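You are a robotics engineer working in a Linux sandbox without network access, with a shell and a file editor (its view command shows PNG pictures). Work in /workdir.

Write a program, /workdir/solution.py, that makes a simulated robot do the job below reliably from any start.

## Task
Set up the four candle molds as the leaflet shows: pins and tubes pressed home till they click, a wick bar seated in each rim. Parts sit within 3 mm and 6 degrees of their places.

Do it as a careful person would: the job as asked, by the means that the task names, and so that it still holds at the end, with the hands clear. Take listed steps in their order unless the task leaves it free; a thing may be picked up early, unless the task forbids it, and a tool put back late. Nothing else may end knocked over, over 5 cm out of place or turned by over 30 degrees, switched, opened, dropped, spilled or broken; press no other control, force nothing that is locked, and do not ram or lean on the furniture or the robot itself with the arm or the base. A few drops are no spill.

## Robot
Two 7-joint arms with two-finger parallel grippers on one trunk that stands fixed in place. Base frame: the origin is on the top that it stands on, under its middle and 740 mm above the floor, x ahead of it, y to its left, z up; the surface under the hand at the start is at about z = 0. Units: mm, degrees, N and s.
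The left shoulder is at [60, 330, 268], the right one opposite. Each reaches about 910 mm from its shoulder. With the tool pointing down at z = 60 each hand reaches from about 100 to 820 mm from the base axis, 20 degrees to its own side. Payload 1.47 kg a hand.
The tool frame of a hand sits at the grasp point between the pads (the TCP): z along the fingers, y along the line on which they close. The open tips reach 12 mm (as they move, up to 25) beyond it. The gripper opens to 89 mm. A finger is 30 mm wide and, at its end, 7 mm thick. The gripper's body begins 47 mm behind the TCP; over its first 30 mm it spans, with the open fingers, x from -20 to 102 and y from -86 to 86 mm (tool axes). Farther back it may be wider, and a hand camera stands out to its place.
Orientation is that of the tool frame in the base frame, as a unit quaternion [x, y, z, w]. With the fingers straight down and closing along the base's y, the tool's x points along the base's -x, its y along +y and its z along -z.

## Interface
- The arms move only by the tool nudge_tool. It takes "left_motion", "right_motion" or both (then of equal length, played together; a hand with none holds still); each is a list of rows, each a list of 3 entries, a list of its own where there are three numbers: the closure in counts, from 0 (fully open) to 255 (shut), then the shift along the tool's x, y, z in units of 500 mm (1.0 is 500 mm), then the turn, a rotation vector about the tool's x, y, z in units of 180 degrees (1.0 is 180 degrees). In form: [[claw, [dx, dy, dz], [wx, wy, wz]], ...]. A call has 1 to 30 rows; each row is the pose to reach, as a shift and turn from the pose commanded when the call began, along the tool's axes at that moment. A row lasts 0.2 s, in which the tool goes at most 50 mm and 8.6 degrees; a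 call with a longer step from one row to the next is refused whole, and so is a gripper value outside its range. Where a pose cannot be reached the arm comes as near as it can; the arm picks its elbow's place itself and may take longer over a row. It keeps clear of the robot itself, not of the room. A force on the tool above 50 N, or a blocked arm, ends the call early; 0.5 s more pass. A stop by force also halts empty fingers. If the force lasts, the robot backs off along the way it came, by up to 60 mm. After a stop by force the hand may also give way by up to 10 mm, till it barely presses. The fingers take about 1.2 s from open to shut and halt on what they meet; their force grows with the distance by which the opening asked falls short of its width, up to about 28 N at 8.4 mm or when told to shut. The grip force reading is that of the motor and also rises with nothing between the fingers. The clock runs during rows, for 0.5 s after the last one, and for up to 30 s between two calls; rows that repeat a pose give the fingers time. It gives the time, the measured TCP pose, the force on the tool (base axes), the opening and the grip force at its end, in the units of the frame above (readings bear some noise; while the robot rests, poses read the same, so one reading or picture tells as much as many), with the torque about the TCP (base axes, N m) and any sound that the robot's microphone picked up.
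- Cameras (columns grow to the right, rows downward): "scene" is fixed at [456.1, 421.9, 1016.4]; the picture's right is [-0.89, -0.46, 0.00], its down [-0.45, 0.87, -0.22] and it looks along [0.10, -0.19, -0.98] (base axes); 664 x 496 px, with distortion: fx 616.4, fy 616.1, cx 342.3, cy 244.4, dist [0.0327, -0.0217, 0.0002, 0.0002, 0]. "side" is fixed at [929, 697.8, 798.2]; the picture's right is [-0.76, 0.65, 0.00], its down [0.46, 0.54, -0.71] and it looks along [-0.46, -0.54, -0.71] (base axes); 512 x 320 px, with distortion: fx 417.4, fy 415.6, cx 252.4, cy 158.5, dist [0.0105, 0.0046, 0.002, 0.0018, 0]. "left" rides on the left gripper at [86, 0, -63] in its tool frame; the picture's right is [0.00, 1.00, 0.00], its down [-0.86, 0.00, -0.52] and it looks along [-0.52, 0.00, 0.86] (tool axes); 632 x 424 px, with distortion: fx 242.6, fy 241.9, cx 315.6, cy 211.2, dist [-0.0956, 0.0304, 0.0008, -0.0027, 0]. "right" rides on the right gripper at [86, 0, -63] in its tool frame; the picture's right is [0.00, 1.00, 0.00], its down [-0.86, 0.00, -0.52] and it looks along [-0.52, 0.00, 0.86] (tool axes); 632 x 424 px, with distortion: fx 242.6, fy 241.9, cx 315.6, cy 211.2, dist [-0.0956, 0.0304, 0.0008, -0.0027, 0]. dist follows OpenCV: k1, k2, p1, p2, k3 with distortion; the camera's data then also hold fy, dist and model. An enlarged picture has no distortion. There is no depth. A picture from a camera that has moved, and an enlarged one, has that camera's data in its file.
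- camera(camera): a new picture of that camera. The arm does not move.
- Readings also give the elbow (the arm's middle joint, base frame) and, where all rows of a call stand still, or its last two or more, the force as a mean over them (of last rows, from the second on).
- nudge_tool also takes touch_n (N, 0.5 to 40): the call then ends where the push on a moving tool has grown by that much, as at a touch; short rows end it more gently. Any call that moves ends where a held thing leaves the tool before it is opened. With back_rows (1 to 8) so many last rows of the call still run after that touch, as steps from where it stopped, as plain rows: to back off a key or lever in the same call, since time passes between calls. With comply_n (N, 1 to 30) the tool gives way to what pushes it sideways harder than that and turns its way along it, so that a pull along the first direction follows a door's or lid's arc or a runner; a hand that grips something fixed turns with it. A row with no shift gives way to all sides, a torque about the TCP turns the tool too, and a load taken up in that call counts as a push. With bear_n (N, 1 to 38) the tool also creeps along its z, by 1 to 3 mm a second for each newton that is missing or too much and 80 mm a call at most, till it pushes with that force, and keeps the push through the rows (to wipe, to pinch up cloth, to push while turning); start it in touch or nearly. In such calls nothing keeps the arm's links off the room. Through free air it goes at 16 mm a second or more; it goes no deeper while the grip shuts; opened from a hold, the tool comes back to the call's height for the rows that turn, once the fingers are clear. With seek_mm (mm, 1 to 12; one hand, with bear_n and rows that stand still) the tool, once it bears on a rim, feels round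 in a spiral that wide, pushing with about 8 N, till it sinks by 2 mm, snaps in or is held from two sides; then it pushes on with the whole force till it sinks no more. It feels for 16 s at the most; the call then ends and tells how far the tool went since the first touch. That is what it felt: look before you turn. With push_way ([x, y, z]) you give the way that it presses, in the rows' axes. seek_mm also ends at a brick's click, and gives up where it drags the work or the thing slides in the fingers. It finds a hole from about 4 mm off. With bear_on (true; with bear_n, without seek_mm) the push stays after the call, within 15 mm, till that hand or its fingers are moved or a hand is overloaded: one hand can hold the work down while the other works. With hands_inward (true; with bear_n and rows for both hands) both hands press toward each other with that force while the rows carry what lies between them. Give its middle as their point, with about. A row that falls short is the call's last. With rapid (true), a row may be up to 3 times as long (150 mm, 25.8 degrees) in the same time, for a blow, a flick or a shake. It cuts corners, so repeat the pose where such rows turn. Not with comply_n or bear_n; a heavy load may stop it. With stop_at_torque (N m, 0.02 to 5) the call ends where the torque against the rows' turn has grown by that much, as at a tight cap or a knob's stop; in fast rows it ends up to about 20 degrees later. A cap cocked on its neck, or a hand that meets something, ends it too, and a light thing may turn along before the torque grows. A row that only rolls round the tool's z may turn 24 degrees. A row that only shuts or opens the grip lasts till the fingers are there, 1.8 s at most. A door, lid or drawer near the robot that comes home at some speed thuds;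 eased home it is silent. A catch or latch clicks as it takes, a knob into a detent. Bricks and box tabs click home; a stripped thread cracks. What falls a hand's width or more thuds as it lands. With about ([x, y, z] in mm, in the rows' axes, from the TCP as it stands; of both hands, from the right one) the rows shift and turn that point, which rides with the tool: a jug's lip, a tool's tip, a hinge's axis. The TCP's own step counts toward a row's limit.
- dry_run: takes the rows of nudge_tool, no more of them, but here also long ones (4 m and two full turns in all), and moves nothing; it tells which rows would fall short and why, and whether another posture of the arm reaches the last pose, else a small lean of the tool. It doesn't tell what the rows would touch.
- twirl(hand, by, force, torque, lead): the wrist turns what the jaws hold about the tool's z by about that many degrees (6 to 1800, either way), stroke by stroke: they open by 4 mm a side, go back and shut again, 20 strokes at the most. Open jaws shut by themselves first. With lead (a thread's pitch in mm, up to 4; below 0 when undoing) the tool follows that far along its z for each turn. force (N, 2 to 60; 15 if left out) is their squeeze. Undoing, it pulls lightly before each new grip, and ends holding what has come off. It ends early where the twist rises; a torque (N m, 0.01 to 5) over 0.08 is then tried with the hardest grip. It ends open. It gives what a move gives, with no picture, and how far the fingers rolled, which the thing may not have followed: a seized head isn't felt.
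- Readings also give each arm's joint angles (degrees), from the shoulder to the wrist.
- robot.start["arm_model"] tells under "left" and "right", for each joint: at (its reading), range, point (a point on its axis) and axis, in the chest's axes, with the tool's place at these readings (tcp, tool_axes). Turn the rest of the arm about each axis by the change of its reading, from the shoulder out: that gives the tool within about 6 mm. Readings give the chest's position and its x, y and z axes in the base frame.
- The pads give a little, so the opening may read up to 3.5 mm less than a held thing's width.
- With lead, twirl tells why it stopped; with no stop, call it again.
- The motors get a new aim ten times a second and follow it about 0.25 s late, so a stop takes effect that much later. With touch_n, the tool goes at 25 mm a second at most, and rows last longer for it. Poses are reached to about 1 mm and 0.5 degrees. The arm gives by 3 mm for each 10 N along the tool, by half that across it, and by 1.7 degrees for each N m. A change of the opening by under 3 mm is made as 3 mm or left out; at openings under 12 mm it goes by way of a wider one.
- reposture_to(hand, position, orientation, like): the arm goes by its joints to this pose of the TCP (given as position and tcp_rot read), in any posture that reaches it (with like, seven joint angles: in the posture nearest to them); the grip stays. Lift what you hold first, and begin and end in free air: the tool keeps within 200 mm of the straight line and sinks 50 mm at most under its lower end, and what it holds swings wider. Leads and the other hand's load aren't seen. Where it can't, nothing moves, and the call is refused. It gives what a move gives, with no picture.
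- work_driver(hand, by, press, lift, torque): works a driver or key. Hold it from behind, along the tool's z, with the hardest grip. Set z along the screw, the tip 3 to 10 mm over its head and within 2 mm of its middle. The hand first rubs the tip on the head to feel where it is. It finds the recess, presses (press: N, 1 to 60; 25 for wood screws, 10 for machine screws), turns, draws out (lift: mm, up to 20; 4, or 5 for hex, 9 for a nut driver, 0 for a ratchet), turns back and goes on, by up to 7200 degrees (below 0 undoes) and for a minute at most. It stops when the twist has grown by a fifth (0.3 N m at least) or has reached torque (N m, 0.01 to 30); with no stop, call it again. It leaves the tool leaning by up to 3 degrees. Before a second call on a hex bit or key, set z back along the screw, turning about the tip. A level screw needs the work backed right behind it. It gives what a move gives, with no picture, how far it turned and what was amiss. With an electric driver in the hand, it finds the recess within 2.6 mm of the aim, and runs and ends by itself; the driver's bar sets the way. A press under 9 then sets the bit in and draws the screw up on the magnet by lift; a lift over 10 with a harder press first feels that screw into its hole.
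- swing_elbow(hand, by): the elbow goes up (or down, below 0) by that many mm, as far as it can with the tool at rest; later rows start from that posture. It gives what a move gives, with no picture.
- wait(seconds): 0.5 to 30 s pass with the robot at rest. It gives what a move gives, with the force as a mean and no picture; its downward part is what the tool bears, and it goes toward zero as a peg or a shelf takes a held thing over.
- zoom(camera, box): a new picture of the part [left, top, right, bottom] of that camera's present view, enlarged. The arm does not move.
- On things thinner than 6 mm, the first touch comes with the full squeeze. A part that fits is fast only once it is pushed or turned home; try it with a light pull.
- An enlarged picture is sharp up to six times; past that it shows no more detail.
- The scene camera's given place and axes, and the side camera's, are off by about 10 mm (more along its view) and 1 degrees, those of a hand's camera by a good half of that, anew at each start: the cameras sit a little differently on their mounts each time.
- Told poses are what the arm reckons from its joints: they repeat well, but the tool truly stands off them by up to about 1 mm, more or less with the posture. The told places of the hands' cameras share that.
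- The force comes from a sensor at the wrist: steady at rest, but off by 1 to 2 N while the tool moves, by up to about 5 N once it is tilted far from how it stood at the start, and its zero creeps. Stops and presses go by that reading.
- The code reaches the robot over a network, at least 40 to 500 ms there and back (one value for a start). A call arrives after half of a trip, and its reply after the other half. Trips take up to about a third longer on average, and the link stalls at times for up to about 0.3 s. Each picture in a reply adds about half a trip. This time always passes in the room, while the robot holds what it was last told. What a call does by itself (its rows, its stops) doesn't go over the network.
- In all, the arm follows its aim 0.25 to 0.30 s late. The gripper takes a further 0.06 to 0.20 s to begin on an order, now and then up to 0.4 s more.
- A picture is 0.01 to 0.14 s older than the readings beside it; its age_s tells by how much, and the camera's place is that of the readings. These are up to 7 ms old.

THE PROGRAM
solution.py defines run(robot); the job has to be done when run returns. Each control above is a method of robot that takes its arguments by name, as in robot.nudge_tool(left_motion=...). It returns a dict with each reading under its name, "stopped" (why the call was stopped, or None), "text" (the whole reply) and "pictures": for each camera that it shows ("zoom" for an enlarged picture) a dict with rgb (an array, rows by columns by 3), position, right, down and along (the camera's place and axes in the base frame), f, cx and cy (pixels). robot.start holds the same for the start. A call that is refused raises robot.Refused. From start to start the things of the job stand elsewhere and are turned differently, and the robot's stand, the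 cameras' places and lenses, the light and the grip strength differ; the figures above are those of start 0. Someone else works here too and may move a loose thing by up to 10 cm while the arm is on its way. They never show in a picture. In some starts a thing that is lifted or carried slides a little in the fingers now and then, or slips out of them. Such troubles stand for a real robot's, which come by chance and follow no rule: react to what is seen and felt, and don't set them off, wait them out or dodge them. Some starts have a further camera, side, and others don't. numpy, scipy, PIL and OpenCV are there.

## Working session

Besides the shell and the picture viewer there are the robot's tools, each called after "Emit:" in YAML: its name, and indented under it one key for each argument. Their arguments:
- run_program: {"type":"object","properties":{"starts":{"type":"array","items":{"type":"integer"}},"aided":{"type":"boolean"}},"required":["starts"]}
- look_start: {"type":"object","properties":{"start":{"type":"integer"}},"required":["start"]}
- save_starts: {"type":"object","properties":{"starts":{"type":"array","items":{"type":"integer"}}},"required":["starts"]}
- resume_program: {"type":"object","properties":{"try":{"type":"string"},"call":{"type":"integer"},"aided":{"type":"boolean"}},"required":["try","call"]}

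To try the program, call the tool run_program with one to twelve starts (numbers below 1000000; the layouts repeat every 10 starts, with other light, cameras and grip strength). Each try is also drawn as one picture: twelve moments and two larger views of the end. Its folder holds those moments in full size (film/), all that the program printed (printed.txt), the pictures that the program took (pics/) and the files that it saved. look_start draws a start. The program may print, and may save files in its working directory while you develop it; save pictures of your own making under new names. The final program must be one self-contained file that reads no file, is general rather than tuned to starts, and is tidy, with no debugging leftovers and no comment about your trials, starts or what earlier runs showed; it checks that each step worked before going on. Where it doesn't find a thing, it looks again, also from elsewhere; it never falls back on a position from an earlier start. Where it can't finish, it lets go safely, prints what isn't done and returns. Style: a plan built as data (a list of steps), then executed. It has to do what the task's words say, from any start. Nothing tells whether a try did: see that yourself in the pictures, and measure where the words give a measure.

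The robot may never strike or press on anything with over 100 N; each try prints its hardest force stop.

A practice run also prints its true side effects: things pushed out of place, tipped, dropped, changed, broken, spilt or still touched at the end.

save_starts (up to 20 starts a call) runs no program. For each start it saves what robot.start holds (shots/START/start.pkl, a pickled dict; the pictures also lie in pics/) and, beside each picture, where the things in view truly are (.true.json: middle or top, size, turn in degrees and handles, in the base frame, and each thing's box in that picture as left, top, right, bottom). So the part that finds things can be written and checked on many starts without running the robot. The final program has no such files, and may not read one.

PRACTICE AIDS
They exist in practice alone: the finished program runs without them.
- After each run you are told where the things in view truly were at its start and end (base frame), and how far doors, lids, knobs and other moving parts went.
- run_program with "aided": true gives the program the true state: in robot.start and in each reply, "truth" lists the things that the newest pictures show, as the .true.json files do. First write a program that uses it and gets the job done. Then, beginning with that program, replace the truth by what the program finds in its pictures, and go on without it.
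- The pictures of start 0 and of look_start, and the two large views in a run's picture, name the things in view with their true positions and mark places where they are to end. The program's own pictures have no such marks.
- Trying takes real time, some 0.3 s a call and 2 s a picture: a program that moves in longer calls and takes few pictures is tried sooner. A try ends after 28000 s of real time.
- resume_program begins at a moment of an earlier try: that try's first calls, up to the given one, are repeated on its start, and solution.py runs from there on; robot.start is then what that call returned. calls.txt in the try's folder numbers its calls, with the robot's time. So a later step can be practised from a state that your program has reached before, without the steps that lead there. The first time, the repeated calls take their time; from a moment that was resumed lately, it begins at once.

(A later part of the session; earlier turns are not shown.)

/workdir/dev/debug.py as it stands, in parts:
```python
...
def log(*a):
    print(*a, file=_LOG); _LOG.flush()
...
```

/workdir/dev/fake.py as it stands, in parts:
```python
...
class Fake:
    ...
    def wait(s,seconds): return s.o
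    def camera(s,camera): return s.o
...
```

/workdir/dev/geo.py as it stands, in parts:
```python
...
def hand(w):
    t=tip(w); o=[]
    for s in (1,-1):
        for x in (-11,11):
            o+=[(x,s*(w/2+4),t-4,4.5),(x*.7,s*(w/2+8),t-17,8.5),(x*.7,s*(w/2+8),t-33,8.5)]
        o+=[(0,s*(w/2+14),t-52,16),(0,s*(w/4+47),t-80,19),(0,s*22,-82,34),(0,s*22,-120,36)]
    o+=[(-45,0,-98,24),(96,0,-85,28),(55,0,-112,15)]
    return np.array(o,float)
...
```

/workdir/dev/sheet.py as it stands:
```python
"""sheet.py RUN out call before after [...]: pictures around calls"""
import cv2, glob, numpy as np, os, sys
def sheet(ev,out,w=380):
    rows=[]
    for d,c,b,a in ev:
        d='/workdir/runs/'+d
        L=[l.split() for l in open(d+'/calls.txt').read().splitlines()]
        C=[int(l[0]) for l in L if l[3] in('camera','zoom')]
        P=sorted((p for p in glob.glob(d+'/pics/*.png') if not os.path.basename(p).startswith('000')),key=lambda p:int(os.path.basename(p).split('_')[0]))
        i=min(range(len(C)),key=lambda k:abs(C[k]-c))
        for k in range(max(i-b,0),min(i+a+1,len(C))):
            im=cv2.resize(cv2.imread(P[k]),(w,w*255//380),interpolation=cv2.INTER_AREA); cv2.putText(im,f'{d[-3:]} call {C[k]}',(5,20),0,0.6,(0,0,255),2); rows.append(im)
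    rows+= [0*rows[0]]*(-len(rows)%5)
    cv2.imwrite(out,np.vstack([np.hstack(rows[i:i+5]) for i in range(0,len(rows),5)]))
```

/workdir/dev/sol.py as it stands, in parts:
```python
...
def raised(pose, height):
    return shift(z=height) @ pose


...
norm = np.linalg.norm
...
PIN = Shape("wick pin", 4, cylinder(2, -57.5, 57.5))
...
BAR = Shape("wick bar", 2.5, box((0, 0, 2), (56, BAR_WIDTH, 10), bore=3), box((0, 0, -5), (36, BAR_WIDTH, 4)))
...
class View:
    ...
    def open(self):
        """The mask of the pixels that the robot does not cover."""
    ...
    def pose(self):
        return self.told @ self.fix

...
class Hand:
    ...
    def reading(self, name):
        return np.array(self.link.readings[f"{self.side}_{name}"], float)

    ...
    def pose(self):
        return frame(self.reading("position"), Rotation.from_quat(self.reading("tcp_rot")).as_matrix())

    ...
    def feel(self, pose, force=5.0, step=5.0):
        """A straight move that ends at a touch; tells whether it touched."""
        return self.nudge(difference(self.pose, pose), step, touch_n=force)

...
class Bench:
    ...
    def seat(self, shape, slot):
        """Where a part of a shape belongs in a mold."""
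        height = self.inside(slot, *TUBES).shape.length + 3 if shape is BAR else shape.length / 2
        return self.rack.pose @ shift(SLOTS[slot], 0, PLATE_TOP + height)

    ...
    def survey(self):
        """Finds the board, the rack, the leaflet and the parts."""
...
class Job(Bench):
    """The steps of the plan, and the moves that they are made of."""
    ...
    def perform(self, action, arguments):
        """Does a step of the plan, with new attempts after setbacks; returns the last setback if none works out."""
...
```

View /workdir/dev/ev210.png

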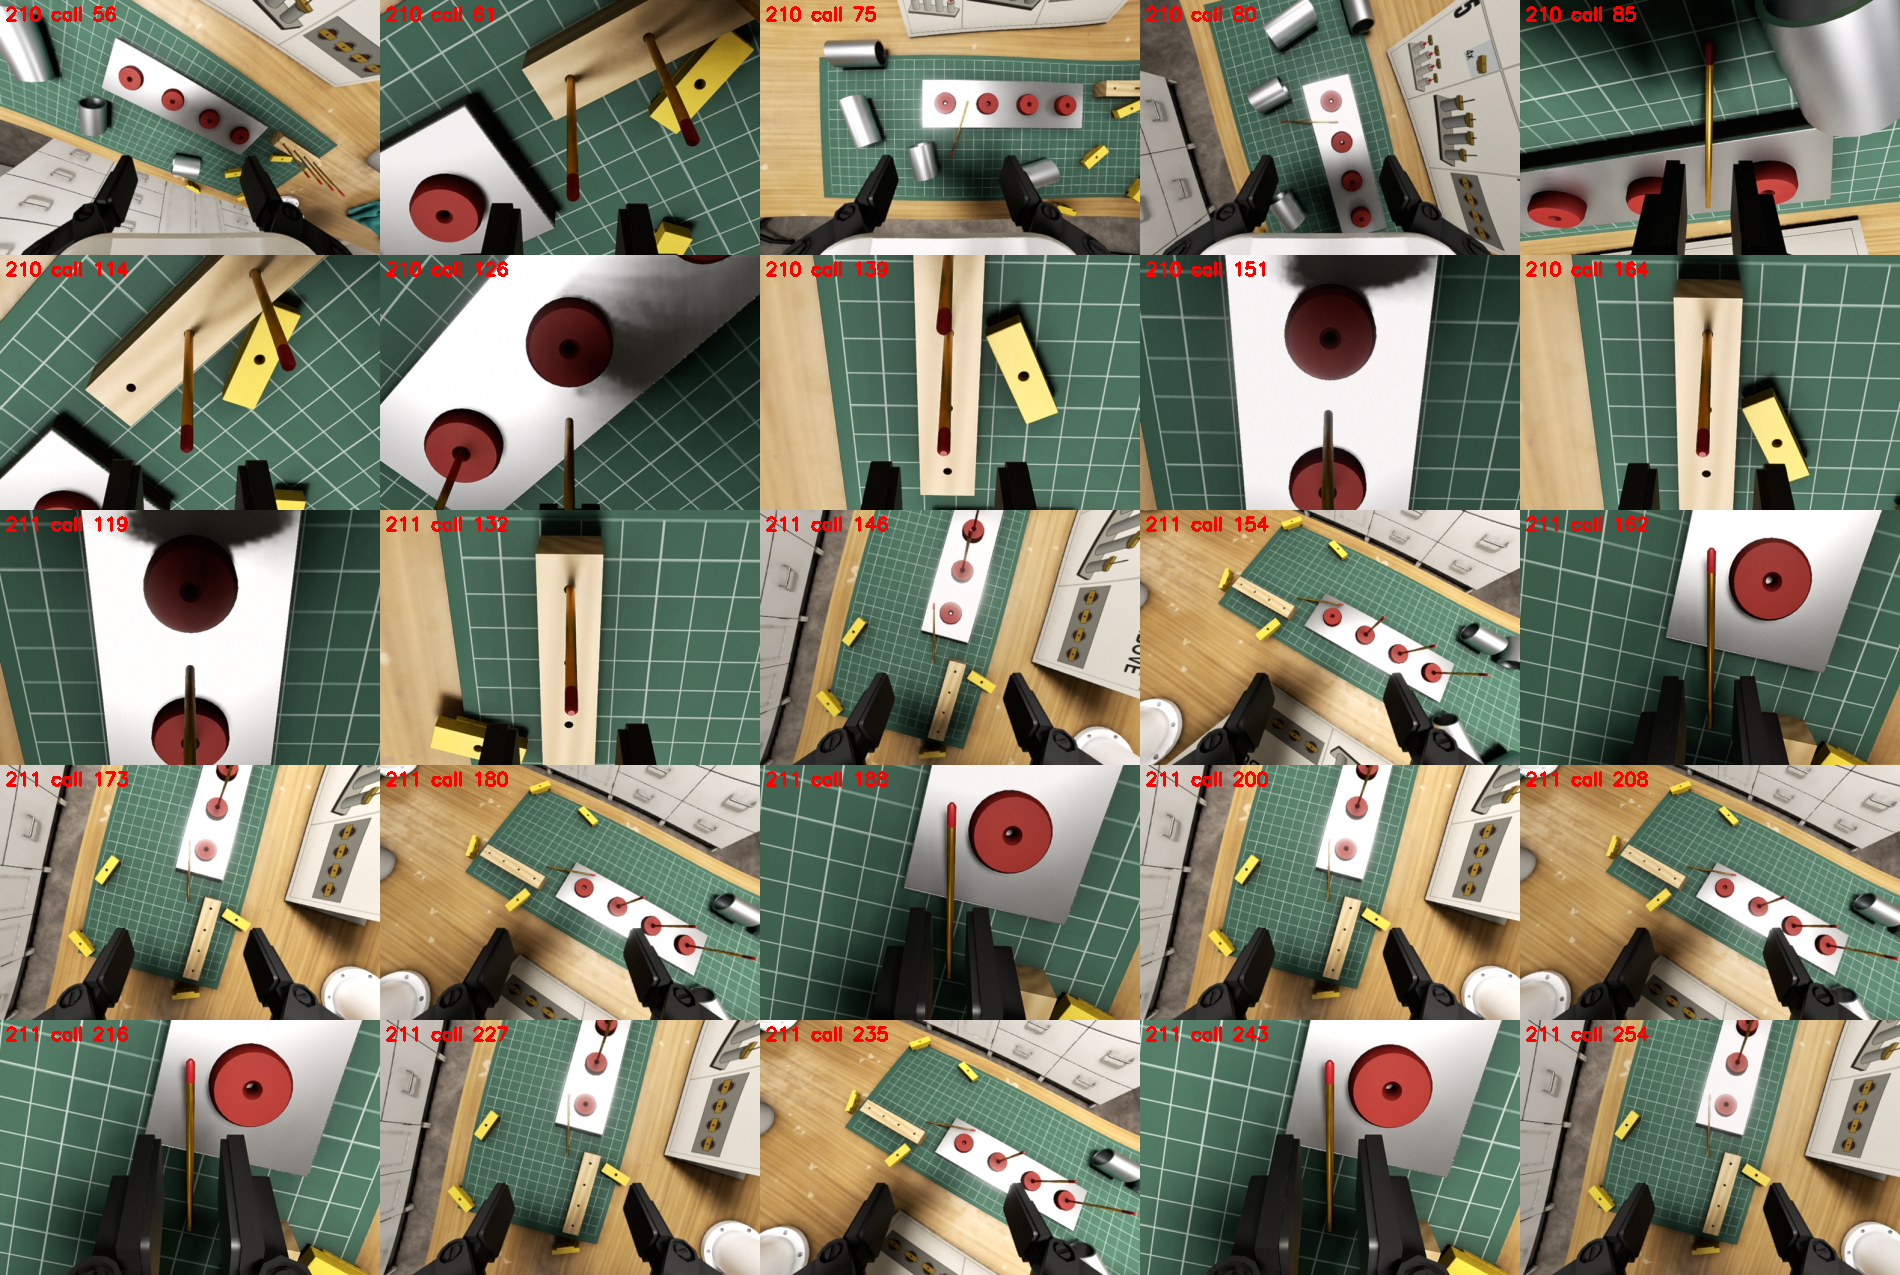

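```bash
cd /workdir/dev; cat exp.sh; cat exp4.py; echo ------
```

```text
cd /workdir; (cat dev/src/[1-8]*.py; cat dev/$1; cat dev/debug.py) > solution.py
import numpy as np
from scipy.spatial.transform import Rotation as Rot
SH={'left':np.array([60.,330,268]),'right':np.array([60.,-330,268])}
SG={'left':np.array([-1.,1,-1,1,-1,1,-1]),'right':np.ones(7)}
LO=np.array([-175.,-116,-175,-3,-175,-95,-175]); HI=np.array([175.,118,175,181,175,178,175])
OFF=np.array([[0,0,0],[0,0,0],[52.5,0,293],[-77.5,0,342.5],[0,0,0],[-76,0,97],[0,0,149.8]])
def rz(a):
    c,s=np.cos(a),np.sin(a); o=np.zeros(np.shape(a)+(3,3)); o[...,0,0]=c;o[...,0,1]=-s;o[...,1,0]=s;o[...,1,1]=c;o[...,2,2]=1; return o
def ry(a):
    c,s=np.cos(a),np.sin(a); o=np.zeros(np.shape(a)+(3,3)); o[...,0,0]=c;o[...,0,2]=s;o[...,2,0]=-s;o[...,2,2]=c;o[...,1,1]=1; return o
FLIP=np.diag([-1.,-1,1])
def frames(h,q):
    a=np.radians(np.asarray(q,float))*SG[h]
    R=np.broadcast_to(np.eye(3),a.shape[:-1]+(3,3)); p=np.broadcast_to(SH[h],a.shape[:-1]+(3,))
    Ps,Rs=[],[]
    for j in range(7):
        R=R@(rz if j%2==0 else ry)(a[...,j]); Ps.append(p); Rs.append(R); p=p+R@OFF[j]
    Ps.append(p); Rs.append(R@FLIP)
    return np.stack(Ps,-2),np.stack(Rs,-3)
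def fk(h,q):
    P,R=frames(h,q); return P[...,7,:],R[...,7,:,:]
def jac(h,q):
    P,R=frames(h,q)
    ax=np.stack([R[...,j,:,2 if j%2==0 else 1]*SG[h][j] for j in range(7)],-2)
    return np.concatenate([np.cross(ax,P[...,7:8,:]-P[...,:7,:]),ax],-1).swapaxes(-1,-2),P[...,7,:],R[...,7,:,:]
def track(h,q,p1,R1,n=20,W=None):
    q=np.array(q,float); p0,R0=fk(h,q); w=Rot.from_matrix(R1@R0.T).as_rotvec()
    W=np.ones(7) if W is None else W
    for i in range(1,n+1):
        pt=p0+(p1-p0)*i/n; Rt=Rot.from_rotvec(w*i/n).as_matrix()@R0
        for k in range(3):
            J,p,R=jac(h,q); e=np.r_[pt-p,Rot.from_matrix(Rt@R.T).as_rotvec()]
            q=q+np.degrees(W*(np.linalg.pinv(J*W)@e))
    return q
def ik(h,p,R,q7=np.arange(-172,173,4.)):
    a7=np.radians(q7)*SG[h][6]
    R6=R@FLIP@rz(-a7); W=p-R[:,2]*OFF[6,2]-R6@OFF[5]-SH[h]
    d=np.linalg.norm(W,axis=1); l1=np.linalg.norm(OFF[2]); l2=np.linalg.norm(OFF[3])
    c=(d*d-l1*l1-l2*l2)/(2*l1*l2); ok=np.abs(c)<=1
    R6,W,d,c,a7=R6[ok],W[ok],d[ok],c[ok],a7[ok]
    a4=np.arccos(c)+np.arctan2(OFF[2,0],OFF[2,2])-np.arctan2(OFF[3,0],OFF[3,2])
    v=OFF[2]+ry(a4)@OFF[3]; th=np.arctan2(v[:,0],v[:,2]); n=W/d[:,None]; b=a4-th
    y6=R6[:,:,1]; yn=(y6*n).sum(1); e1=y6-yn[:,None]*n; m=np.linalg.norm(e1,axis=1)+1e-9; e1/=m[:,None]; e2=np.cross(n,e1)
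    cs=-np.cos(b)*yn/(np.sin(b)*m); out=[]
    for s in (1,-1):
        ok=np.abs(cs)<=1; sn=s*np.sqrt(np.clip(1-cs*cs,0,1))
        x=cs[:,None]*e1+sn[:,None]*e2
        R3=np.stack([x,np.cross(n,x),n],-1)@ry(-th)
        M=(R3@ry(a4)).swapaxes(1,2)@R6
        a5=np.arctan2(-M[:,0,1],M[:,1,1]); a6=np.arctan2(-M[:,2,0],M[:,2,2])
        for t in (1,-1):
            a2=t*np.arccos(np.clip(R3[:,2,2],-1,1)); a1=np.arctan2(t*R3[:,1,2],t*R3[:,0,2]); a3=np.arctan2(t*R3[:,2,1],-t*R3[:,2,0])
            q=np.degrees(np.stack([a1,a2,a3,a4,a5,a6,a7],1))*SG[h]
            out.append(q[ok&((q>=LO)&(q<=HI)).all(1)])
    return np.concatenate(out)
import numpy as np, cv2, pickle, json
from scipy.spatial.transform import Rotation as Rot
LOG=open('log.txt','w')
def log(*a):
    print(*a,file=LOG); LOG.flush()
def proj(p,P):
    d=np.asarray(P,float)-p['position']
    x=(d@p['right'])/(d@p['along']); y=(d@p['down'])/(d@p['along'])
    if 'dist' in p:
        k1,k2,p1,p2,k3=p['dist']; r=x*x+y*y; g=1+k1*r+k2*r*r
        x,y=x*g+2*p1*x*y+p2*(r+2*x*x), y*g+p1*(r+2*y*y)+2*p2*x*y
    return np.array([p['cx']+p['f']*x, p['cy']+p.get('fy',p['f'])*y])
def down(yaw=0,tilt=0):
    return Rot.from_euler('z',yaw,degrees=True).as_matrix()@np.diag([-1.,1,-1])@Rot.from_euler('y',tilt,degrees=True).as_matrix()
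class B:
    def __init__(s,robot):
        s.r=robot; s.last=robot.start; s.claw={'left':0,'right':0}; s.pics=dict(robot.start['pictures'])
    def pose(s,h): return np.array(s.last[h+'_position']),Rot.from_quat(s.last[h+'_tcp_rot']).as_matrix()
    def do(s,name,**k):
        o=getattr(s.r,name)(**k)
        if 'left_position' in o: s.last=o
        s.pics.update(o.get('pictures',{}))
        s.n=getattr(s,'n',0)+1
        h=k.get('hand') or ('left' if 'left_motion' in k else 'right' if 'right_motion' in k else None)
        if h and 'left_position' in o:
            ex=[l for l in o['text'].split('\n') if not l.startswith(('left_','right_','chest','t:','truth','stops so')) and 'joints allow' not in l]
            log(s.n,name,{a:b for a,b in k.items() if 'motion' not in a and a not in('hand','like','position','orientation')},o[h+'_position'],'F',o[h+'_wrist_force'],'w',o[h+'_gripper_width'],o[h+'_finger_force'],ex)
        if o.get('pictures'): s.shots=getattr(s,'shots',[])+[(s.n,k.get('camera'),o['pictures'],{a:b for a,b in s.last.items() if a not in('pictures','text')},o.get('truth'))]
        return o
    def move(s,h,p,R=None,claw=None,step=40,hold=0,**k):
        if not hasattr(s,'cmd'): s.cmd={}
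        p0,R0=s.cmd.get(h) or s.pose(h)
        if R is None:R=R0
        if claw is not None:s.claw[h]=claw
        p=np.array(p,float)
        d=R0.T@(p-p0); w=Rot.from_matrix(R0.T@R).as_rotvec(degrees=True)
        n=int(max(1,np.ceil(np.linalg.norm(d)/step),np.ceil(np.linalg.norm(w)/8)))
        rows=[[s.claw[h],(d*min(i,n)/n/500).tolist(),(w*min(i,n)/n/180).tolist()] for i in range(1,n+1+hold)]
        o=s.do('nudge_tool',**{h+'_motion':rows},**k)
        s.cmd[h]=(p,R) if not o['stopped'] else s.pose(h)
        pm,Rm=s.pose(h); log('      err',(pm-p).round(1),Rot.from_matrix(Rm@R.T).as_rotvec(degrees=True).round(2))
        return o
    def grip(s,h,c):
        s.claw[h]=c
        return s.do('nudge_tool',**{h+'_motion':[[c,[0,0,0],[0,0,0]]]})
    def zoomat(s,cam,P,r,fresh=True):
        if fresh: s.do('camera',camera=cam)
        p=s.pics[cam]; c=proj(p,P); H,W=p['rgb'].shape[:2]
        rr=r*p['f']/((np.array(P)-p['position'])@p['along'])
        box=[int(max(0,c[0]-rr)),int(max(0,c[1]-rr*H/W)),int(min(W,c[0]+rr)),int(min(H,c[1]+rr*H/W))]
        return s.do('zoom',camera=cam,box=box)['pictures']['zoom']

def goto(b,h,p,R):
    s=ik(h,np.array(p,float),R); q=np.array(b.last[h+'_joint angles'])
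    P,_=frames(h,s); cost=np.linalg.norm((s-q)*[1,1,1,1,1,1,.2],axis=1)*2-P[:,3,2]*.6+np.maximum(0,np.abs(s)-150).sum(1)*3
    k=s[np.argmin(cost)]; log(q,k.round())
    b.cmd=getattr(b,'cmd',{}); b.cmd[h]=(np.array(p,float),R)
    return b.do('reposture_to',hand=h,position=[float(x) for x in p],orientation=Rot.from_matrix(R).as_quat().tolist(),like=k.tolist())
def truth(b,name,near=None):
    o=b.do('camera',camera='side')
    for t in o['truth']:
        if name in t['name'] and (near is None or np.hypot(t['centre'][0]-near[0],t['centre'][1]-near[1])<30): log('   T',t['name'],t['centre'],t['yaw'],t['tilt'],t['foot_top_z'])
def run(robot):
    b=B(robot); h='left'
    b.claw[h]=170
    try:
        goto(b,'right',[250,-550,400],down(-60))
        goto(b,h,[335,118,190],down(-90)); b.grip(h,170)
        b.move(h,[335,118,115],hold=2); b.grip(h,255); b.move(h,[335,118,180],step=20); b.move(h,[433,152,180],step=30)
        b.move(h,[433,152,150],step=10,hold=2); b.move(h,[433,152,110],step=5,touch_n=4); b.grip(h,200); b.move(h,[433,152,190]); b.grip(h,255)
        b.move(h,[433,152,140],step=5,touch_n=3); z=b.pose(h)[0][2]
        for i in range(1,8):
            if 'snap' in b.move(h,[433-.8*i,152+.3*i,z-3*i],hold=2)['text']: break
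        b.move(h,[433,152,220]); log('-----')
        R=down(103,45); c=np.array([708,258,31.])-R[:,2]*6
        goto(b,h,[650,300,230],down(170)); goto(b,h,c-R[:,2]*70+[0,0,60],R); b.grip(h,0)
        b.move(h,c-R[:,2]*70,hold=2); b.do('camera',camera=h)
        b.move(h,c,step=15,hold=1); b.grip(h,255)
        b.move(h,c+[0,0,120],step=20); b.do('camera',camera=h)
        for a in np.array([60,120,180])*np.sign(b.last["left_joint angles"][6]):
            R2=R@Rot.from_euler('z',a,degrees=True).as_matrix(); goto(b,h,c+[0,0,120],R2)
        b.move(h,[660,290,150],R2,step=20)
        if b.last['left_gripper_width']<30: return
        b.move(h,[660,290,60],step=20,hold=2); b.do('camera',camera=h)
        truth(b,'short',[660,290])
        b.move(h,[660,290,30],step=4,touch_n=4)
        b.grip(h,0)
        p=b.pose(h)[0]; b.move(h,p-R2[:,2]*70,step=15)
        o=b.do('camera',camera='side'); t=min((t for t in o['truth'] if 'short' in t['name']),key=lambda t:np.hypot(t['centre'][0]-660,t['centre'][1]-290)); log(t)
        x,y=t['centre'][:2]
        goto(b,h,[x,y,170],down(-90))
        b.move(h,[x,y,120],hold=2); b.zoomat(h,[x,y,50],60)
        b.move(h,[x,y,79.5],step=15,hold=1); b.grip(h,255)
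        b.move(h,[x,y,230],step=25); b.zoomat(h,[x,y,190],70)
        b.move(h,[433,152,230],step=25,hold=2)
        if b.last['left_gripper_width']<30: return
        b.move(h,[433,152,125],step=5,hold=2); b.zoomat(h,[433,152,80],70)
        b.move(h,[433,152,85],step=4,touch_n=4)
        truth(b,'short',[433,152])
        z=b.pose(h)[0][2]; b.grip(h,90)
        b.move(h,[433,152,z+30]); b.grip(h,146)
        b.move(h,[433,152,90],step=4,touch_n=3)
        z=b.pose(h)[0][2]
        for i in range(1,8):
            o=b.move(h,[433-.6*i,152+.3*i,z-3*i],hold=2)
            if 'snap' in o['text']: break
        b.move(h,[433,152,200],step=20); truth(b,'short',[433,152])
        b.grip(h,130)
        b.move(h,[351,257,200]); b.move(h,[351,257,90],down(41-180),hold=2); b.zoomat(h,[351,257,20],50)
        b.move(h,[351,257,39.5],step=10,hold=1); b.grip(h,255)
        b.move(h,[351,257,200],step=20); b.zoomat(h,[351,257,180],45)
        b.move(h,[433,152,200],down(-180)); b.move(h,[433,152,175],hold=2); b.zoomat(h,[433,152,150],45)
        truth(b,'bar',[433,152])
        b.move(h,[433,152,130],step=4,touch_n=3); b.zoomat(h,[433,152,110],45)
        b.move(h,[433,152,100],step=4,touch_n=3)
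        truth(b,'bar',[433,152])
        b.grip(h,170); b.move(h,[433,152,220]); truth(b,'bar',[433,152])
        b.move(h,[433,200,170],down(-90,-20),hold=2); b.zoomat(h,[433,152,90],80)
    finally:
        pickle.dump(getattr(b,'shots',[]),open('shots.pkl','wb'))
------
```

```bash
cd /workdir/dev; cat > e6.py <<'E'


class Proxy:
    def __init__(s, robot):
        s.r = robot; s.start = dict(robot.wait(seconds=0.5))
        s.start['pictures'] = {n: robot.camera(camera=n)['pictures'][n] for n in ('left', 'right', 'scene')}
    def __getattr__(s, n): return getattr(s.r, n)


def resumed(robot):
    log([l for l in robot.start['text'].splitlines() if 'stops so' in l])
    job = Job(Proxy(robot))
    job.survey()
    for part in job.parts:
        for slot in range(4):
            if not part.lost and part.shape is not BAR and norm(part.middle - job.seat(part.shape, slot)[:3, 3]) < 5:
                part.slot, part.pose = slot, job.seat(part.shape, slot)
    job.perform(Job.search, ())
    return job


def run(robot):
    job = resumed(robot)
    job.perform(Job.fill, (PIN, (3, 2, 1, 0)))
E
sh exp.sh e6.py; sed -n 136,146p ../runs/038_start211/calls.txt
```

```text
136 247.3 s nudge_tool
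137 249.3 s nudge_tool
138 251.2 s reposture_to
139 253.1 s reposture_to
140 255.0 s reposture_to
141 256.8 s reposture_to
142 258.6 s reposture_to
143 260.4 s reposture_to
144 262.8 s nudge_tool
145 264.1 s wait
146 264.4 s camera
```

Emit:
resume_program:
  try: "038_start211"
  call: 146
  aided: true

```text
start 211: the program ran to its end; ended at 584 s after 166 calls; force stops 0; side effects: none; picture: runs/039_start211/film.png
truly, at the start (base frame, mm): wick bar middle [344.0, -186.0, 15.0], turned -153.0 degrees; wick bar middle [453.0, 100.0, 15.0], turned 9.0 degrees; wick bar middle [547.0, -23.0, 15.0], turned 112.0 degrees; wick bar middle [257.0, -25.0, 9.0], turned -114.0 degrees; wick pin middle [391.0, -153.0, 66.0], turned 135.0 degrees; short mold tube middle [789.0, -328.0, 31.0], turned 42.0 degrees; wick pin middle [363.0, -125.0, 66.0], turned 135.0 degrees; tall mold tube middle [711.0, -565.0, 31.0], turned -70.0 degrees; wick pin middle [335.0, -97.0, 66.0], turned 135.0 degrees; tall mold tube middle [646.0, -498.0, 31.0], turned 6.0 degrees; wick pin middle [306.0, -68.0, 66.0], turned 135.0 degrees; short mold tube middle [851.0, -378.0, 31.0], turned 135.0 degrees; candle mold leaflet middle [395.0, -515.0, 133.0], turned 133.0 degrees; mold rack middle [567.0, -281.0, 22.0], turned 135.0 degrees; work board middle [602.0, -246.0, 17.0], turned 135.0 degrees
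truly, at the end (base frame, mm): wick bar middle [344.0, -186.0, 15.0], turned -153.0 degrees; wick bar middle [453.0, 100.0, 15.0], turned 9.0 degrees; wick bar middle [547.0, -23.0, 15.0], turned 112.0 degrees; wick bar middle [257.0, -25.0, 9.0], turned -114.0 degrees; wick pin middle [650.0, -364.0, 82.0], turned 135.0 degrees; short mold tube middle [789.0, -328.0, 32.0], turned 42.0 degrees; wick pin middle [595.0, -309.0, 82.0], turned 135.0 degrees; tall mold tube middle [707.0, -568.0, 31.0], turned -70.0 degrees; wick pin middle [540.0, -254.0, 82.0], turned 135.0 degrees; tall mold tube middle [646.0, -498.0, 31.0], turned 6.0 degrees; wick pin middle [484.0, -199.0, 82.0], turned 155.0 degrees; short mold tube middle [851.0, -378.0, 32.0], turned 135.0 degrees; mold rack middle [567.0, -281.0, 22.0], turned 135.0 degrees; work board middle [603.0, -246.0, 17.0], turned 135.0 degrees; candle mold leaflet middle [395.0, -515.0, 133.0], turned 133.0 degrees
```

```bash
cd /workdir; f=runs/039_start211/log.txt; n=$(grep -n "STEP fill" $f | head -1 | cut -d: -f1); head -1 $f; grep "^claim wick pin" $f | sed 's/  */ /g'; tail -n +$n $f | grep -v -E "repos| camera | zoom |^recheck|^claim" | sed 's/  */ /g' | cut -c1-175 | head -90
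```

```text
[]
claim wick pin [ 649.9 -364.1 82.5] y133.0 t0.3 T[650.0, -364.0, 82.0] y135.0 t0 0.71
claim wick pin [ 539.8 -254.2 82.5] y125.4 t0.2 T[540.0, -254.0, 82.0] y135.0 t0 0.56
claim wick pin [ 594.6 -308.8 82.4] y-147.5 t0.6 T[595.0, -309.0, 82.0] y135.0 t0 0.52
claim wick pin [ 465.2 -152.8 25.6] y-32.0 t72.8 T[466.0, -153.0, 25.0] y93.0 t74 0.8
claim wick pin [ 465.4 -153.1 23.4] y-31.3 t74.0 T[466.0, -153.0, 25.0] y93.0 t74 0.79
claim wick pin [ 478. -132.6 24.9] y-33.3 t73.2 T[478.0, -133.0, 24.0] y-134.0 t76 0.79
=== STEP fill ['wick pin', (3, 2, 1, 0)] 0 call 83
grasp wick pin [ 465.2 -152.8 25.6] y-32.0 t72.8 T[466.0, -153.0, 25.0] y93.0 t74 cost 0.1 tilt 17 open 18 (2.5, 6) True [ 8. 3. 17. 137. -28. 34. 80.]
 . 88 nudge r [484.5, -165.4, 114.4] F [-0.4, 0.2, 0.3] w 18.0
locate wick pin [ 464.4 -152.8 24.8] y-31.9 t72.7 T[466.0, -153.0, 25.0] y93.0 t74 0.85 moved [-0.8 0. -0.8]
grasp wick pin [ 464.4 -152.8 24.8] y-31.9 t72.7 T[466.0, -153.0, 25.0] y93.0 t74 cost 0.1 tilt 17 open 18 (2.5, 6) True [ 9. 3. 16. 138. -28. 34. 80.]
 . 91 nudge r [484.0, -164.4, 114.6] F [-0.4, 0.2, 0.3] w 18.0
 . 92 nudge r 4 [483.6, -165.0, 67.1] F [-0.4, 0.4, 0.3] w 18.0
 . 93 nudge r 3 [484.1, -164.6, 59.6] F [-0.3, 0.2, 0.5] w 18.0 stopped in row 5 (right hand): the force on the tool changed by as muc
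 . 94 nudge r [484.1, -165.5, 59.6] F [-0.3, 0.3, 0.3] w 0.0
 . 95 nudge r [484.4, -165.0, 59.9] F [-0.5, 0.7, 1.0] w 18.0
 . 96 nudge r [484.0, -164.6, 115.1] F [-0.5, 0.1, 0.2] w 18.0
!!! SETBACK the fingers did not get round the wick pin
=== STEP fill ['wick pin', (3, 2, 1, 0)] 1 call 96
 . 97 nudge r [484.3, -164.5, 185.1] F [-0.4, 0.1, 0.2] w 18.0
 . 99 nudge r [403.4, -115.8, 190.5] F [-0.4, 0.1, 0.3] w 88.5
grasp wick pin [ 465.4 -153.1 23.4] y-31.3 t74.0 T[466.0, -153.0, 25.0] y93.0 t74 cost 1.8 tilt 16 open 18 (2.5, 6) True [ 23. 2. 5. 140. -27. 33. 81.]
 . 114 nudge r [458.7, -149.3, 102.7] F [-0.5, 0.1, 0.3] w 18.3
locate wick pin [ 465. -153. 22.7] y-31.9 t74.8 T[466.0, -153.0, 25.0] y93.0 t74 0.89 moved [-0.4 0.1 -0.7]
grasp wick pin [ 465. -153. 22.7] y-31.9 t74.8 T[466.0, -153.0, 25.0] y93.0 t74 cost 1.8 tilt 15 open 18 (2.5, 6) True [ 17. 2. 11. 140. -25. 33. 81.]
 . 117 nudge r [459.8, -149.8, 102.8] F [-0.5, 0.2, 0.2] w 18.3
 . 118 nudge r 4 [459.1, -149.1, 56.0] F [-0.6, 0.2, 0.3] w 18.3
 . 119 nudge r 3 [459.0, -149.2, 48.0] F [-1.1, 0.1, 1.1] w 18.3 stopped in row 5 (right hand): the force on the tool changed by as muc
 . 120 nudge r [459.7, -146.9, 50.4] F [0.0, 2.2, 2.5] w 0.0
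 . 121 nudge r [459.3, -149.0, 48.0] F [-0.8, 0.4, 0.8] w 18.0
 . 122 nudge r [459.4, -148.4, 103.2] F [-0.6, 0.3, 0.1] w 18.0
!!! SETBACK the fingers did not get round the wick pin
=== STEP fill ['wick pin', (3, 2, 1, 0)] 2 call 122
 . 123 nudge r [459.8, -149.5, 183.2] F [-0.4, 0.3, 0.0] w 18.0
 . 125 nudge r [404.4, -116.0, 190.9] F [-0.5, 0.3, 0.2] w 88.5
grasp wick pin [ 478. -132.6 24.9] y-33.3 t73.2 T[478.0, -133.0, 24.0] y-134.0 t76 cost 0.2 tilt 17 open 18 (2.5, 6) True [ 26. 6. 1. 133. -26. 35. 81.]
 . 141 nudge r [497.2, -145.4, 114.3] F [-0.4, 0.0, 0.0] w 18.0
locate wick pin [ 478.2 -133.1 24.6] y-32.1 t74.7 T[478.0, -133.0, 24.0] y-134.0 t76 0.82 moved [ 0.1 -0.5 -0.2]
grasp wick pin [ 478.2 -133.1 24.6] y-32.1 t74.7 T[478.0, -133.0, 24.0] y-134.0 t76 cost 0.2 tilt 15 open 18 (2.5, 6) True [ 20. 6. 6. 132. -24. 36. 78.]
 . 144 nudge r [498.7, -145.7, 113.2] F [0.0, -0.1, 0.1] w 17.7
 . 145 nudge r 4 [498.5, -145.7, 65.8] F [-0.4, 0.1, 0.2] w 17.7
 . 146 nudge r 3 [498.5, -146.4, 53.0] F [-0.2, 0.0, 0.0] w 17.7
 . 147 nudge r [498.5, -146.5, 53.1] F [-0.1, 0.0, 0.1] w 3.9
 . 148 nudge r [497.9, -145.3, 108.2] F [-0.2, 0.0, 0.0] w 3.9
fill wick pin 0 [ 60. 40. -11. 105. -57. 104. 146.]
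 . 151 nudge r [467.8, -182.0, 164.6] F [-0.1, -0.1, -0.2] w 3.9
 . 152 nudge r 4 [468.1, -181.1, 127.0] F [-0.6, 0.1, 0.0] w 3.9
 . 153 nudge r [478.9, -179.0, 134.7] F [-0.4, 0.0, -0.2] w 3.9
 . 154 nudge r [478.6, -178.1, 129.8] F [-0.2, 0.0, 0.0] w 3.9
 . 155 nudge r [478.5, -178.1, 129.9] F [-0.2, -0.2, -0.2] w 3.9
 . 156 nudge r [478.6, -178.3, 128.6] F [-0.4, -0.1, -0.1] w 3.9
 . 157 nudge r [478.7, -178.8, 130.2] F [-0.2, -0.1, -0.2] w 3.9
 . 158 nudge r 6 [479.0, -178.7, 114.2] F [-0.3, -0.4, 1.4] w 3.9 stopped in row 11 (right hand): the force on the tool changed by as mu
lowered 0 0 1.7 above floor inf torque [-0.09, -0.01, 0.0]
 . 159 nudge r 18 [479.1, -179.5, 104.8] F [-3.0, -0.5, 17.8] w 3.9 heard: snap
gripped press 1 [ 0.6 -1.1 -7.7 -0.8 -0.4 -0.2]
 . 160 nudge r [479.0, -179.6, 104.7] F [-0.3, -0.2, 0.1] w 20.1
 . 161 nudge r [478.8, -179.1, 168.7] F [-0.2, -0.1, -0.2] w 20.1
 . 162 nudge r [479.2, -179.4, 174.1] F [-0.2, -0.1, -0.4] w 20.1
FILLED wick pin [ 484.3 -198.6 81.5] y115.8 t0.0 T[540.0, -254.0, 82.0] y135.0 t0
real 474 cpu 67 calls 162 shots 25
```

```bash
cd /workdir; cat > solution.py <<'E'
def run(robot):
    print([l[:260] for l in robot.start['text'].splitlines() if not l.startswith(('chest', 'truth')) and 'joint' not in l and 'elbow' not in l])
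E
python - <<'E'
for s,a,b in(('039_start211',146+146,146+166),('038_start211',298,318),('038_start210',415,440),('038_start211',380,402)):
    L=[l.split() for l in open(f'/workdir/runs/{s}/calls.txt').read().splitlines()]
    print(s,' '.join(f"{l[0]}{l[3][0]}{float(l[1])-float(p[1]):.1f}" for p,l in zip(L[a-1:b],L[a:b]))[:1500])
E
```

```text
039_start211 293z0.3 294n1.6 295n3.0 296n2.0 297n1.7 298n2.0 299r2.4 300r1.8 301n1.2 302n2.8 303n1.2 304n1.5 305n1.5 306n1.4 307n1.5 308n3.0 309n2.7 310n1.9 311n2.0 312n1.3
038_start211 299n2.1 300n1.8 301n2.0 302r2.2 303r1.9 304n1.2 305n2.7 306n1.2 307n1.5 308n1.5 309n1.4 310n1.4 311n3.2 312n2.1 313n1.5 314n1.9 315r2.0 316r1.7 317r2.5 318r2.4
038_start210 416n1.5 417w1.2 418z0.2 419n2.0 420n2.9 421n1.5 422n2.1 423n1.9 424r2.1 425r1.4 426r1.7 427r1.7 428w1.2 429z0.2 430n1.7 431n2.1 432r1.8 433r1.7 434n2.1 435w1.2 436c0.2 437r2.5 438r1.9 439r1.6 440r1.5
038_start211 381r1.8 382r1.8 383r1.8 384r1.8 385n1.9 386w1.3 387z0.3 388r3.7 389r1.8 390r1.8 391r1.8 392n1.2 393w1.3 394z0.4 395n2.7 396r1.9 397r1.7 398n1.4 399w1.4 400c0.3 401r2.5 402r1.8
```

Emit:
resume_program:
  try: "038_start210"
  call: 103
  aided: false

```text
start 210: the program ran to its end; ended at 186 s after 0 calls; force stops 0; side effects: mould pin0 is still touched; picture: runs/040_start210/film.png
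truly, at the start (base frame, mm): wick bar middle [351.0, 257.0, 15.0], turned 41.0 degrees; wick bar middle [247.0, 325.0, 15.0], turned 56.0 degrees; wick bar middle [410.0, 373.0, 9.0], turned -16.0 degrees; wick bar middle [283.0, 155.0, 15.0], turned -154.0 degrees; wick pin middle [335.0, 118.0, 66.0], turned -180.0 degrees; short mold tube middle [487.0, 287.0, 31.0], turned 107.0 degrees; wick pin middle [295.0, 118.0, 66.0], turned -180.0 degrees; tall mold tube middle [833.0, 58.0, 31.0], turned -90.0 degrees; wick pin middle [255.0, 118.0, 66.0], turned -180.0 degrees; tall mold tube middle [825.0, 187.0, 31.0], turned 20.0 degrees; wick pin middle [215.0, 118.0, 66.0], turned -180.0 degrees; short mold tube middle [708.0, 258.0, 31.0], turned -167.0 degrees; candle mold leaflet middle [544.0, -103.0, 133.0], turned -174.0 degrees; mold rack middle [550.0, 152.0, 22.0], turned -180.0 degrees; work board middle [550.0, 202.0, 17.0], turned -180.0 degrees
truly, at the end (base frame, mm): wick bar middle [351.0, 257.0, 15.0], turned 41.0 degrees; wick bar middle [247.0, 325.0, 15.0], turned 56.0 degrees; wick bar middle [410.0, 373.0, 9.0], turned -16.0 degrees; wick bar middle [283.0, 155.0, 15.0], turned -154.0 degrees; wick pin middle [667.0, 152.0, 82.0], turned -7.0 degrees; short mold tube middle [487.0, 287.0, 31.0], turned 107.0 degrees; wick pin middle [295.0, 117.0, 66.0], turned -180.0 degrees; tall mold tube middle [833.0, 58.0, 31.0], turned -90.0 degrees; wick pin middle [255.0, 117.0, 66.0], turned -180.0 degrees; tall mold tube middle [825.0, 187.0, 31.0], turned 20.0 degrees; wick pin middle [215.0, 117.0, 66.0], turned -180.0 degrees; short mold tube middle [708.0, 258.0, 31.0], turned -167.0 degrees; mold rack middle [550.0, 152.0, 22.0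], turned -180.0 degrees; work board middle [550.0, 202.0, 17.0], turned -180.0 degrees; candle mold leaflet middle [544.0, -103.0, 133.0], turned -174.0 degrees
['t: 185.7', 'left_position: [649.9, 142.5, 113.3]', 'left_tcp_rot: [0.674, 0.184, 0.691, -0.187]', 'left_wrist_force: [-1.5, -0.9, -1.6]', 'left_wrist_torque: [0.33, -0.4, 0.12]', 'left_gripper_width: 3.7', 'left_finger_force: 25.3', 'right_position: [184.7, -595.7, 368.6]', 'right_tcp_rot: [0.843, -0.538, 0.0, -0.001]', 'right_wrist_force: [-0.1, -0.1, -0.1]', 'right_wrist_torque: [0.03, -0.01, 0.0]', 'right_gripper_width: 88.8', 'right_finger_force: 0.0', 'heard: snap', "stopped in row 9 (left hand): the force on the tool changed by as much as was asked; the commanded pose now lies on the row's line, as far along as the tool got"]
```

```bash
cd /workdir/dev; sed -e '/^def run/,$d' e6.py > e7.py; cat >> e7.py <<'E'
def run(robot):
    job = Job(Proxy(robot)); hand = job.hands[0]; hand.claw = 255
    print(hand.pose[:3, 3], hand.reading('wrist_force'))
    hand.feel(raised(hand.pose, -16), 18, 2)
    print([l[:200] for l in job.link.readings['text'].splitlines() if not l.startswith(('chest', 'truth', 'right')) and 'joint' not in l and 'elbow' not in l])
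E
sh exp.sh e7.py
```

```text
(no output)
```

Emit:
resume_program:
  try: "038_start210"
  call: 102
  aided: false

```text
start 210: the program ran to its end; ended at 188 s after 5 calls; force stops 0; side effects: mould pin0 is still touched; picture: runs/041_start210/film.png
truly, at the start (base frame, mm): wick bar middle [351.0, 257.0, 15.0], turned 41.0 degrees; wick bar middle [247.0, 325.0, 15.0], turned 56.0 degrees; wick bar middle [410.0, 373.0, 9.0], turned -16.0 degrees; wick bar middle [283.0, 155.0, 15.0], turned -154.0 degrees; wick pin middle [335.0, 118.0, 66.0], turned -180.0 degrees; short mold tube middle [487.0, 287.0, 31.0], turned 107.0 degrees; wick pin middle [295.0, 118.0, 66.0], turned -180.0 degrees; tall mold tube middle [833.0, 58.0, 31.0], turned -90.0 degrees; wick pin middle [255.0, 118.0, 66.0], turned -180.0 degrees; tall mold tube middle [825.0, 187.0, 31.0], turned 20.0 degrees; wick pin middle [215.0, 118.0, 66.0], turned -180.0 degrees; short mold tube middle [708.0, 258.0, 31.0], turned -167.0 degrees; candle mold leaflet middle [544.0, -103.0, 133.0], turned -174.0 degrees; mold rack middle [550.0, 152.0, 22.0], turned -180.0 degrees; work board middle [550.0, 202.0, 17.0], turned -180.0 degrees
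truly, at the end (base frame, mm): wick bar middle [351.0, 257.0, 15.0], turned 41.0 degrees; wick bar middle [247.0, 325.0, 15.0], turned 56.0 degrees; wick bar middle [410.0, 373.0, 9.0], turned -16.0 degrees; wick bar middle [283.0, 155.0, 15.0], turned -154.0 degrees; wick pin middle [667.0, 152.0, 82.0], turned -8.0 degrees; short mold tube middle [487.0, 287.0, 31.0], turned 107.0 degrees; wick pin middle [295.0, 117.0, 66.0], turned -180.0 degrees; tall mold tube middle [833.0, 58.0, 31.0], turned -90.0 degrees; wick pin middle [255.0, 117.0, 66.0], turned -180.0 degrees; tall mold tube middle [825.0, 187.0, 31.0], turned 20.0 degrees; wick pin middle [215.0, 117.0, 66.0], turned -180.0 degrees; short mold tube middle [708.0, 258.0, 31.0], turned -167.0 degrees; mold rack middle [550.0, 152.0, 22.0], turned -180.0 degrees; work board middle [550.0, 202.0, 17.0], turned -180.0 degrees; candle mold leaflet middle [544.0, -103.0, 133.0], turned -174.0 degrees
[648.9 141.8 115.6] [ 0.3 -0.3 -1.5]
['t: 187.7', 'left_position: [649.8, 142.3, 113.6]', 'left_tcp_rot: [0.676, 0.185, 0.689, -0.185]', 'left_wrist_force: [1.3, -1.6, -2.8]', 'left_wrist_torque: [0.33, -0.41, 0.1]', 'left_gripper_width: 3.7', 'left_finger_force: 25.8', 'heard: snap', "stopped in row 8 (left hand): the force on the tool changed by as much as was asked; the commanded pose now lies on the row's line, as far along as the tool got"]
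```

```bash
cd /workdir; grep -rh "stops so" --include=*.txt runs | cut -c1-300 | sort | uniq -c | sort -rn | head -5; grep -rh "stopped in" --include=log.txt runs/03[45]* | sed -e 's/.*stopped in row [0-9]* ([a-z]* hand)//' | cut -c1-60 | sort | uniq -c;  grep -rh "stopped" --include=log.txt runs | grep -v "changed by" | cut -c1-220 | sed 's/  */ /g' | tail -8
cd dev; python -c "
from sheet import *
sheet([('038_start210',436,3,1),('038_start211',400,3,1),('038_start212',401,3,1),('038_start212',517,3,1),('038_start214',98,3,1),('038_start214',717,3,6)],'ev2.png',330)"
```

```text
      2       ["left joints allow a turn about the tool's z of: [100.0, -260.0]", 'stops so far: 1, the hardest at 50 N']
      1 7 nudge_tool {} [482.3, 285.0, 155.8] F [0.8, -1.2, -3.0] w 46.8 27.4 ['stops so far: 1, the hardest at 50 N']
      1 60 nudge_tool {} [432.0, 199.8, 169.6] F [-0.4, -0.2, 0.3] w 29.6 0.0 ['stops so far: 1, the hardest at 70 N']
      1 6 nudge_tool {} [474.1, 283.8, 42.7] F [1.0, -0.8, -2.5] w 46.8 27.2 ['stops so far: 1, the hardest at 50 N']
      1 58 nudge_tool {} [432.3, 151.5, 219.5] F [0.1, -0.3, 0.4] w 29.6 0.2 ['stops so far: 1, the hardest at 70 N']
    195 : the force on the tool changed by as mu
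    484 : the force on the tool changed by as muc
    114 : the force on the tool changed by as much
     38 : the held thing left the tool; the comma
     14 : the held thing left the tool; the comman
 . 228 nudge r [537.5, -255.5, 140.1] F [0.0, -0.1, -0.3] w 34.3 stopped in row 4 (right hand): the held thing left the tool; the comma
 . 290 nudge r [594.7, -312.9, 141.0] F [0.0, 0.0, 0.2] w 34.3 stopped in row 1 (right hand): the held thing left the tool; the comma
 . 292 nudge r [596.2, -313.3, 140.0] F [0.4, -0.1, -0.2] w 33.9 heard: snap stopped in row 2 (right hand): the held thing left the tool; the comma
 . 448 nudge r [483.9, -204.2, 109.8] F [0.3, -0.2, -0.3] w 33.9 stopped in row 3 (right hand): the held thing left the tool; the comma
 . 518 nudge r [646.8, -370.3, 110.1] F [-1.2, -0.2, 2.0] w 31.2 stopped in row 3 (right hand): the held thing left the tool; the comma
 . 286 nudge r [523.9, -380.5, 138.7] F [-0.6, 0.5, 0.3] w 34.0 stopped in row 3 (right hand): the held thing left the tool; the comma
 . 434 nudge r [470.6, -325.2, 138.7] F [0.0, 0.9, 0.6] w 33.7 heard: snap stopped in row 5 (right hand): the held thing left the tool; the comma
 . 608 nudge r [576.7, -435.3, 108.4] F [-0.4, 0.7, 0.5] w 33.7 stopped in row 4 (right hand): the held thing left the tool; the comma
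```

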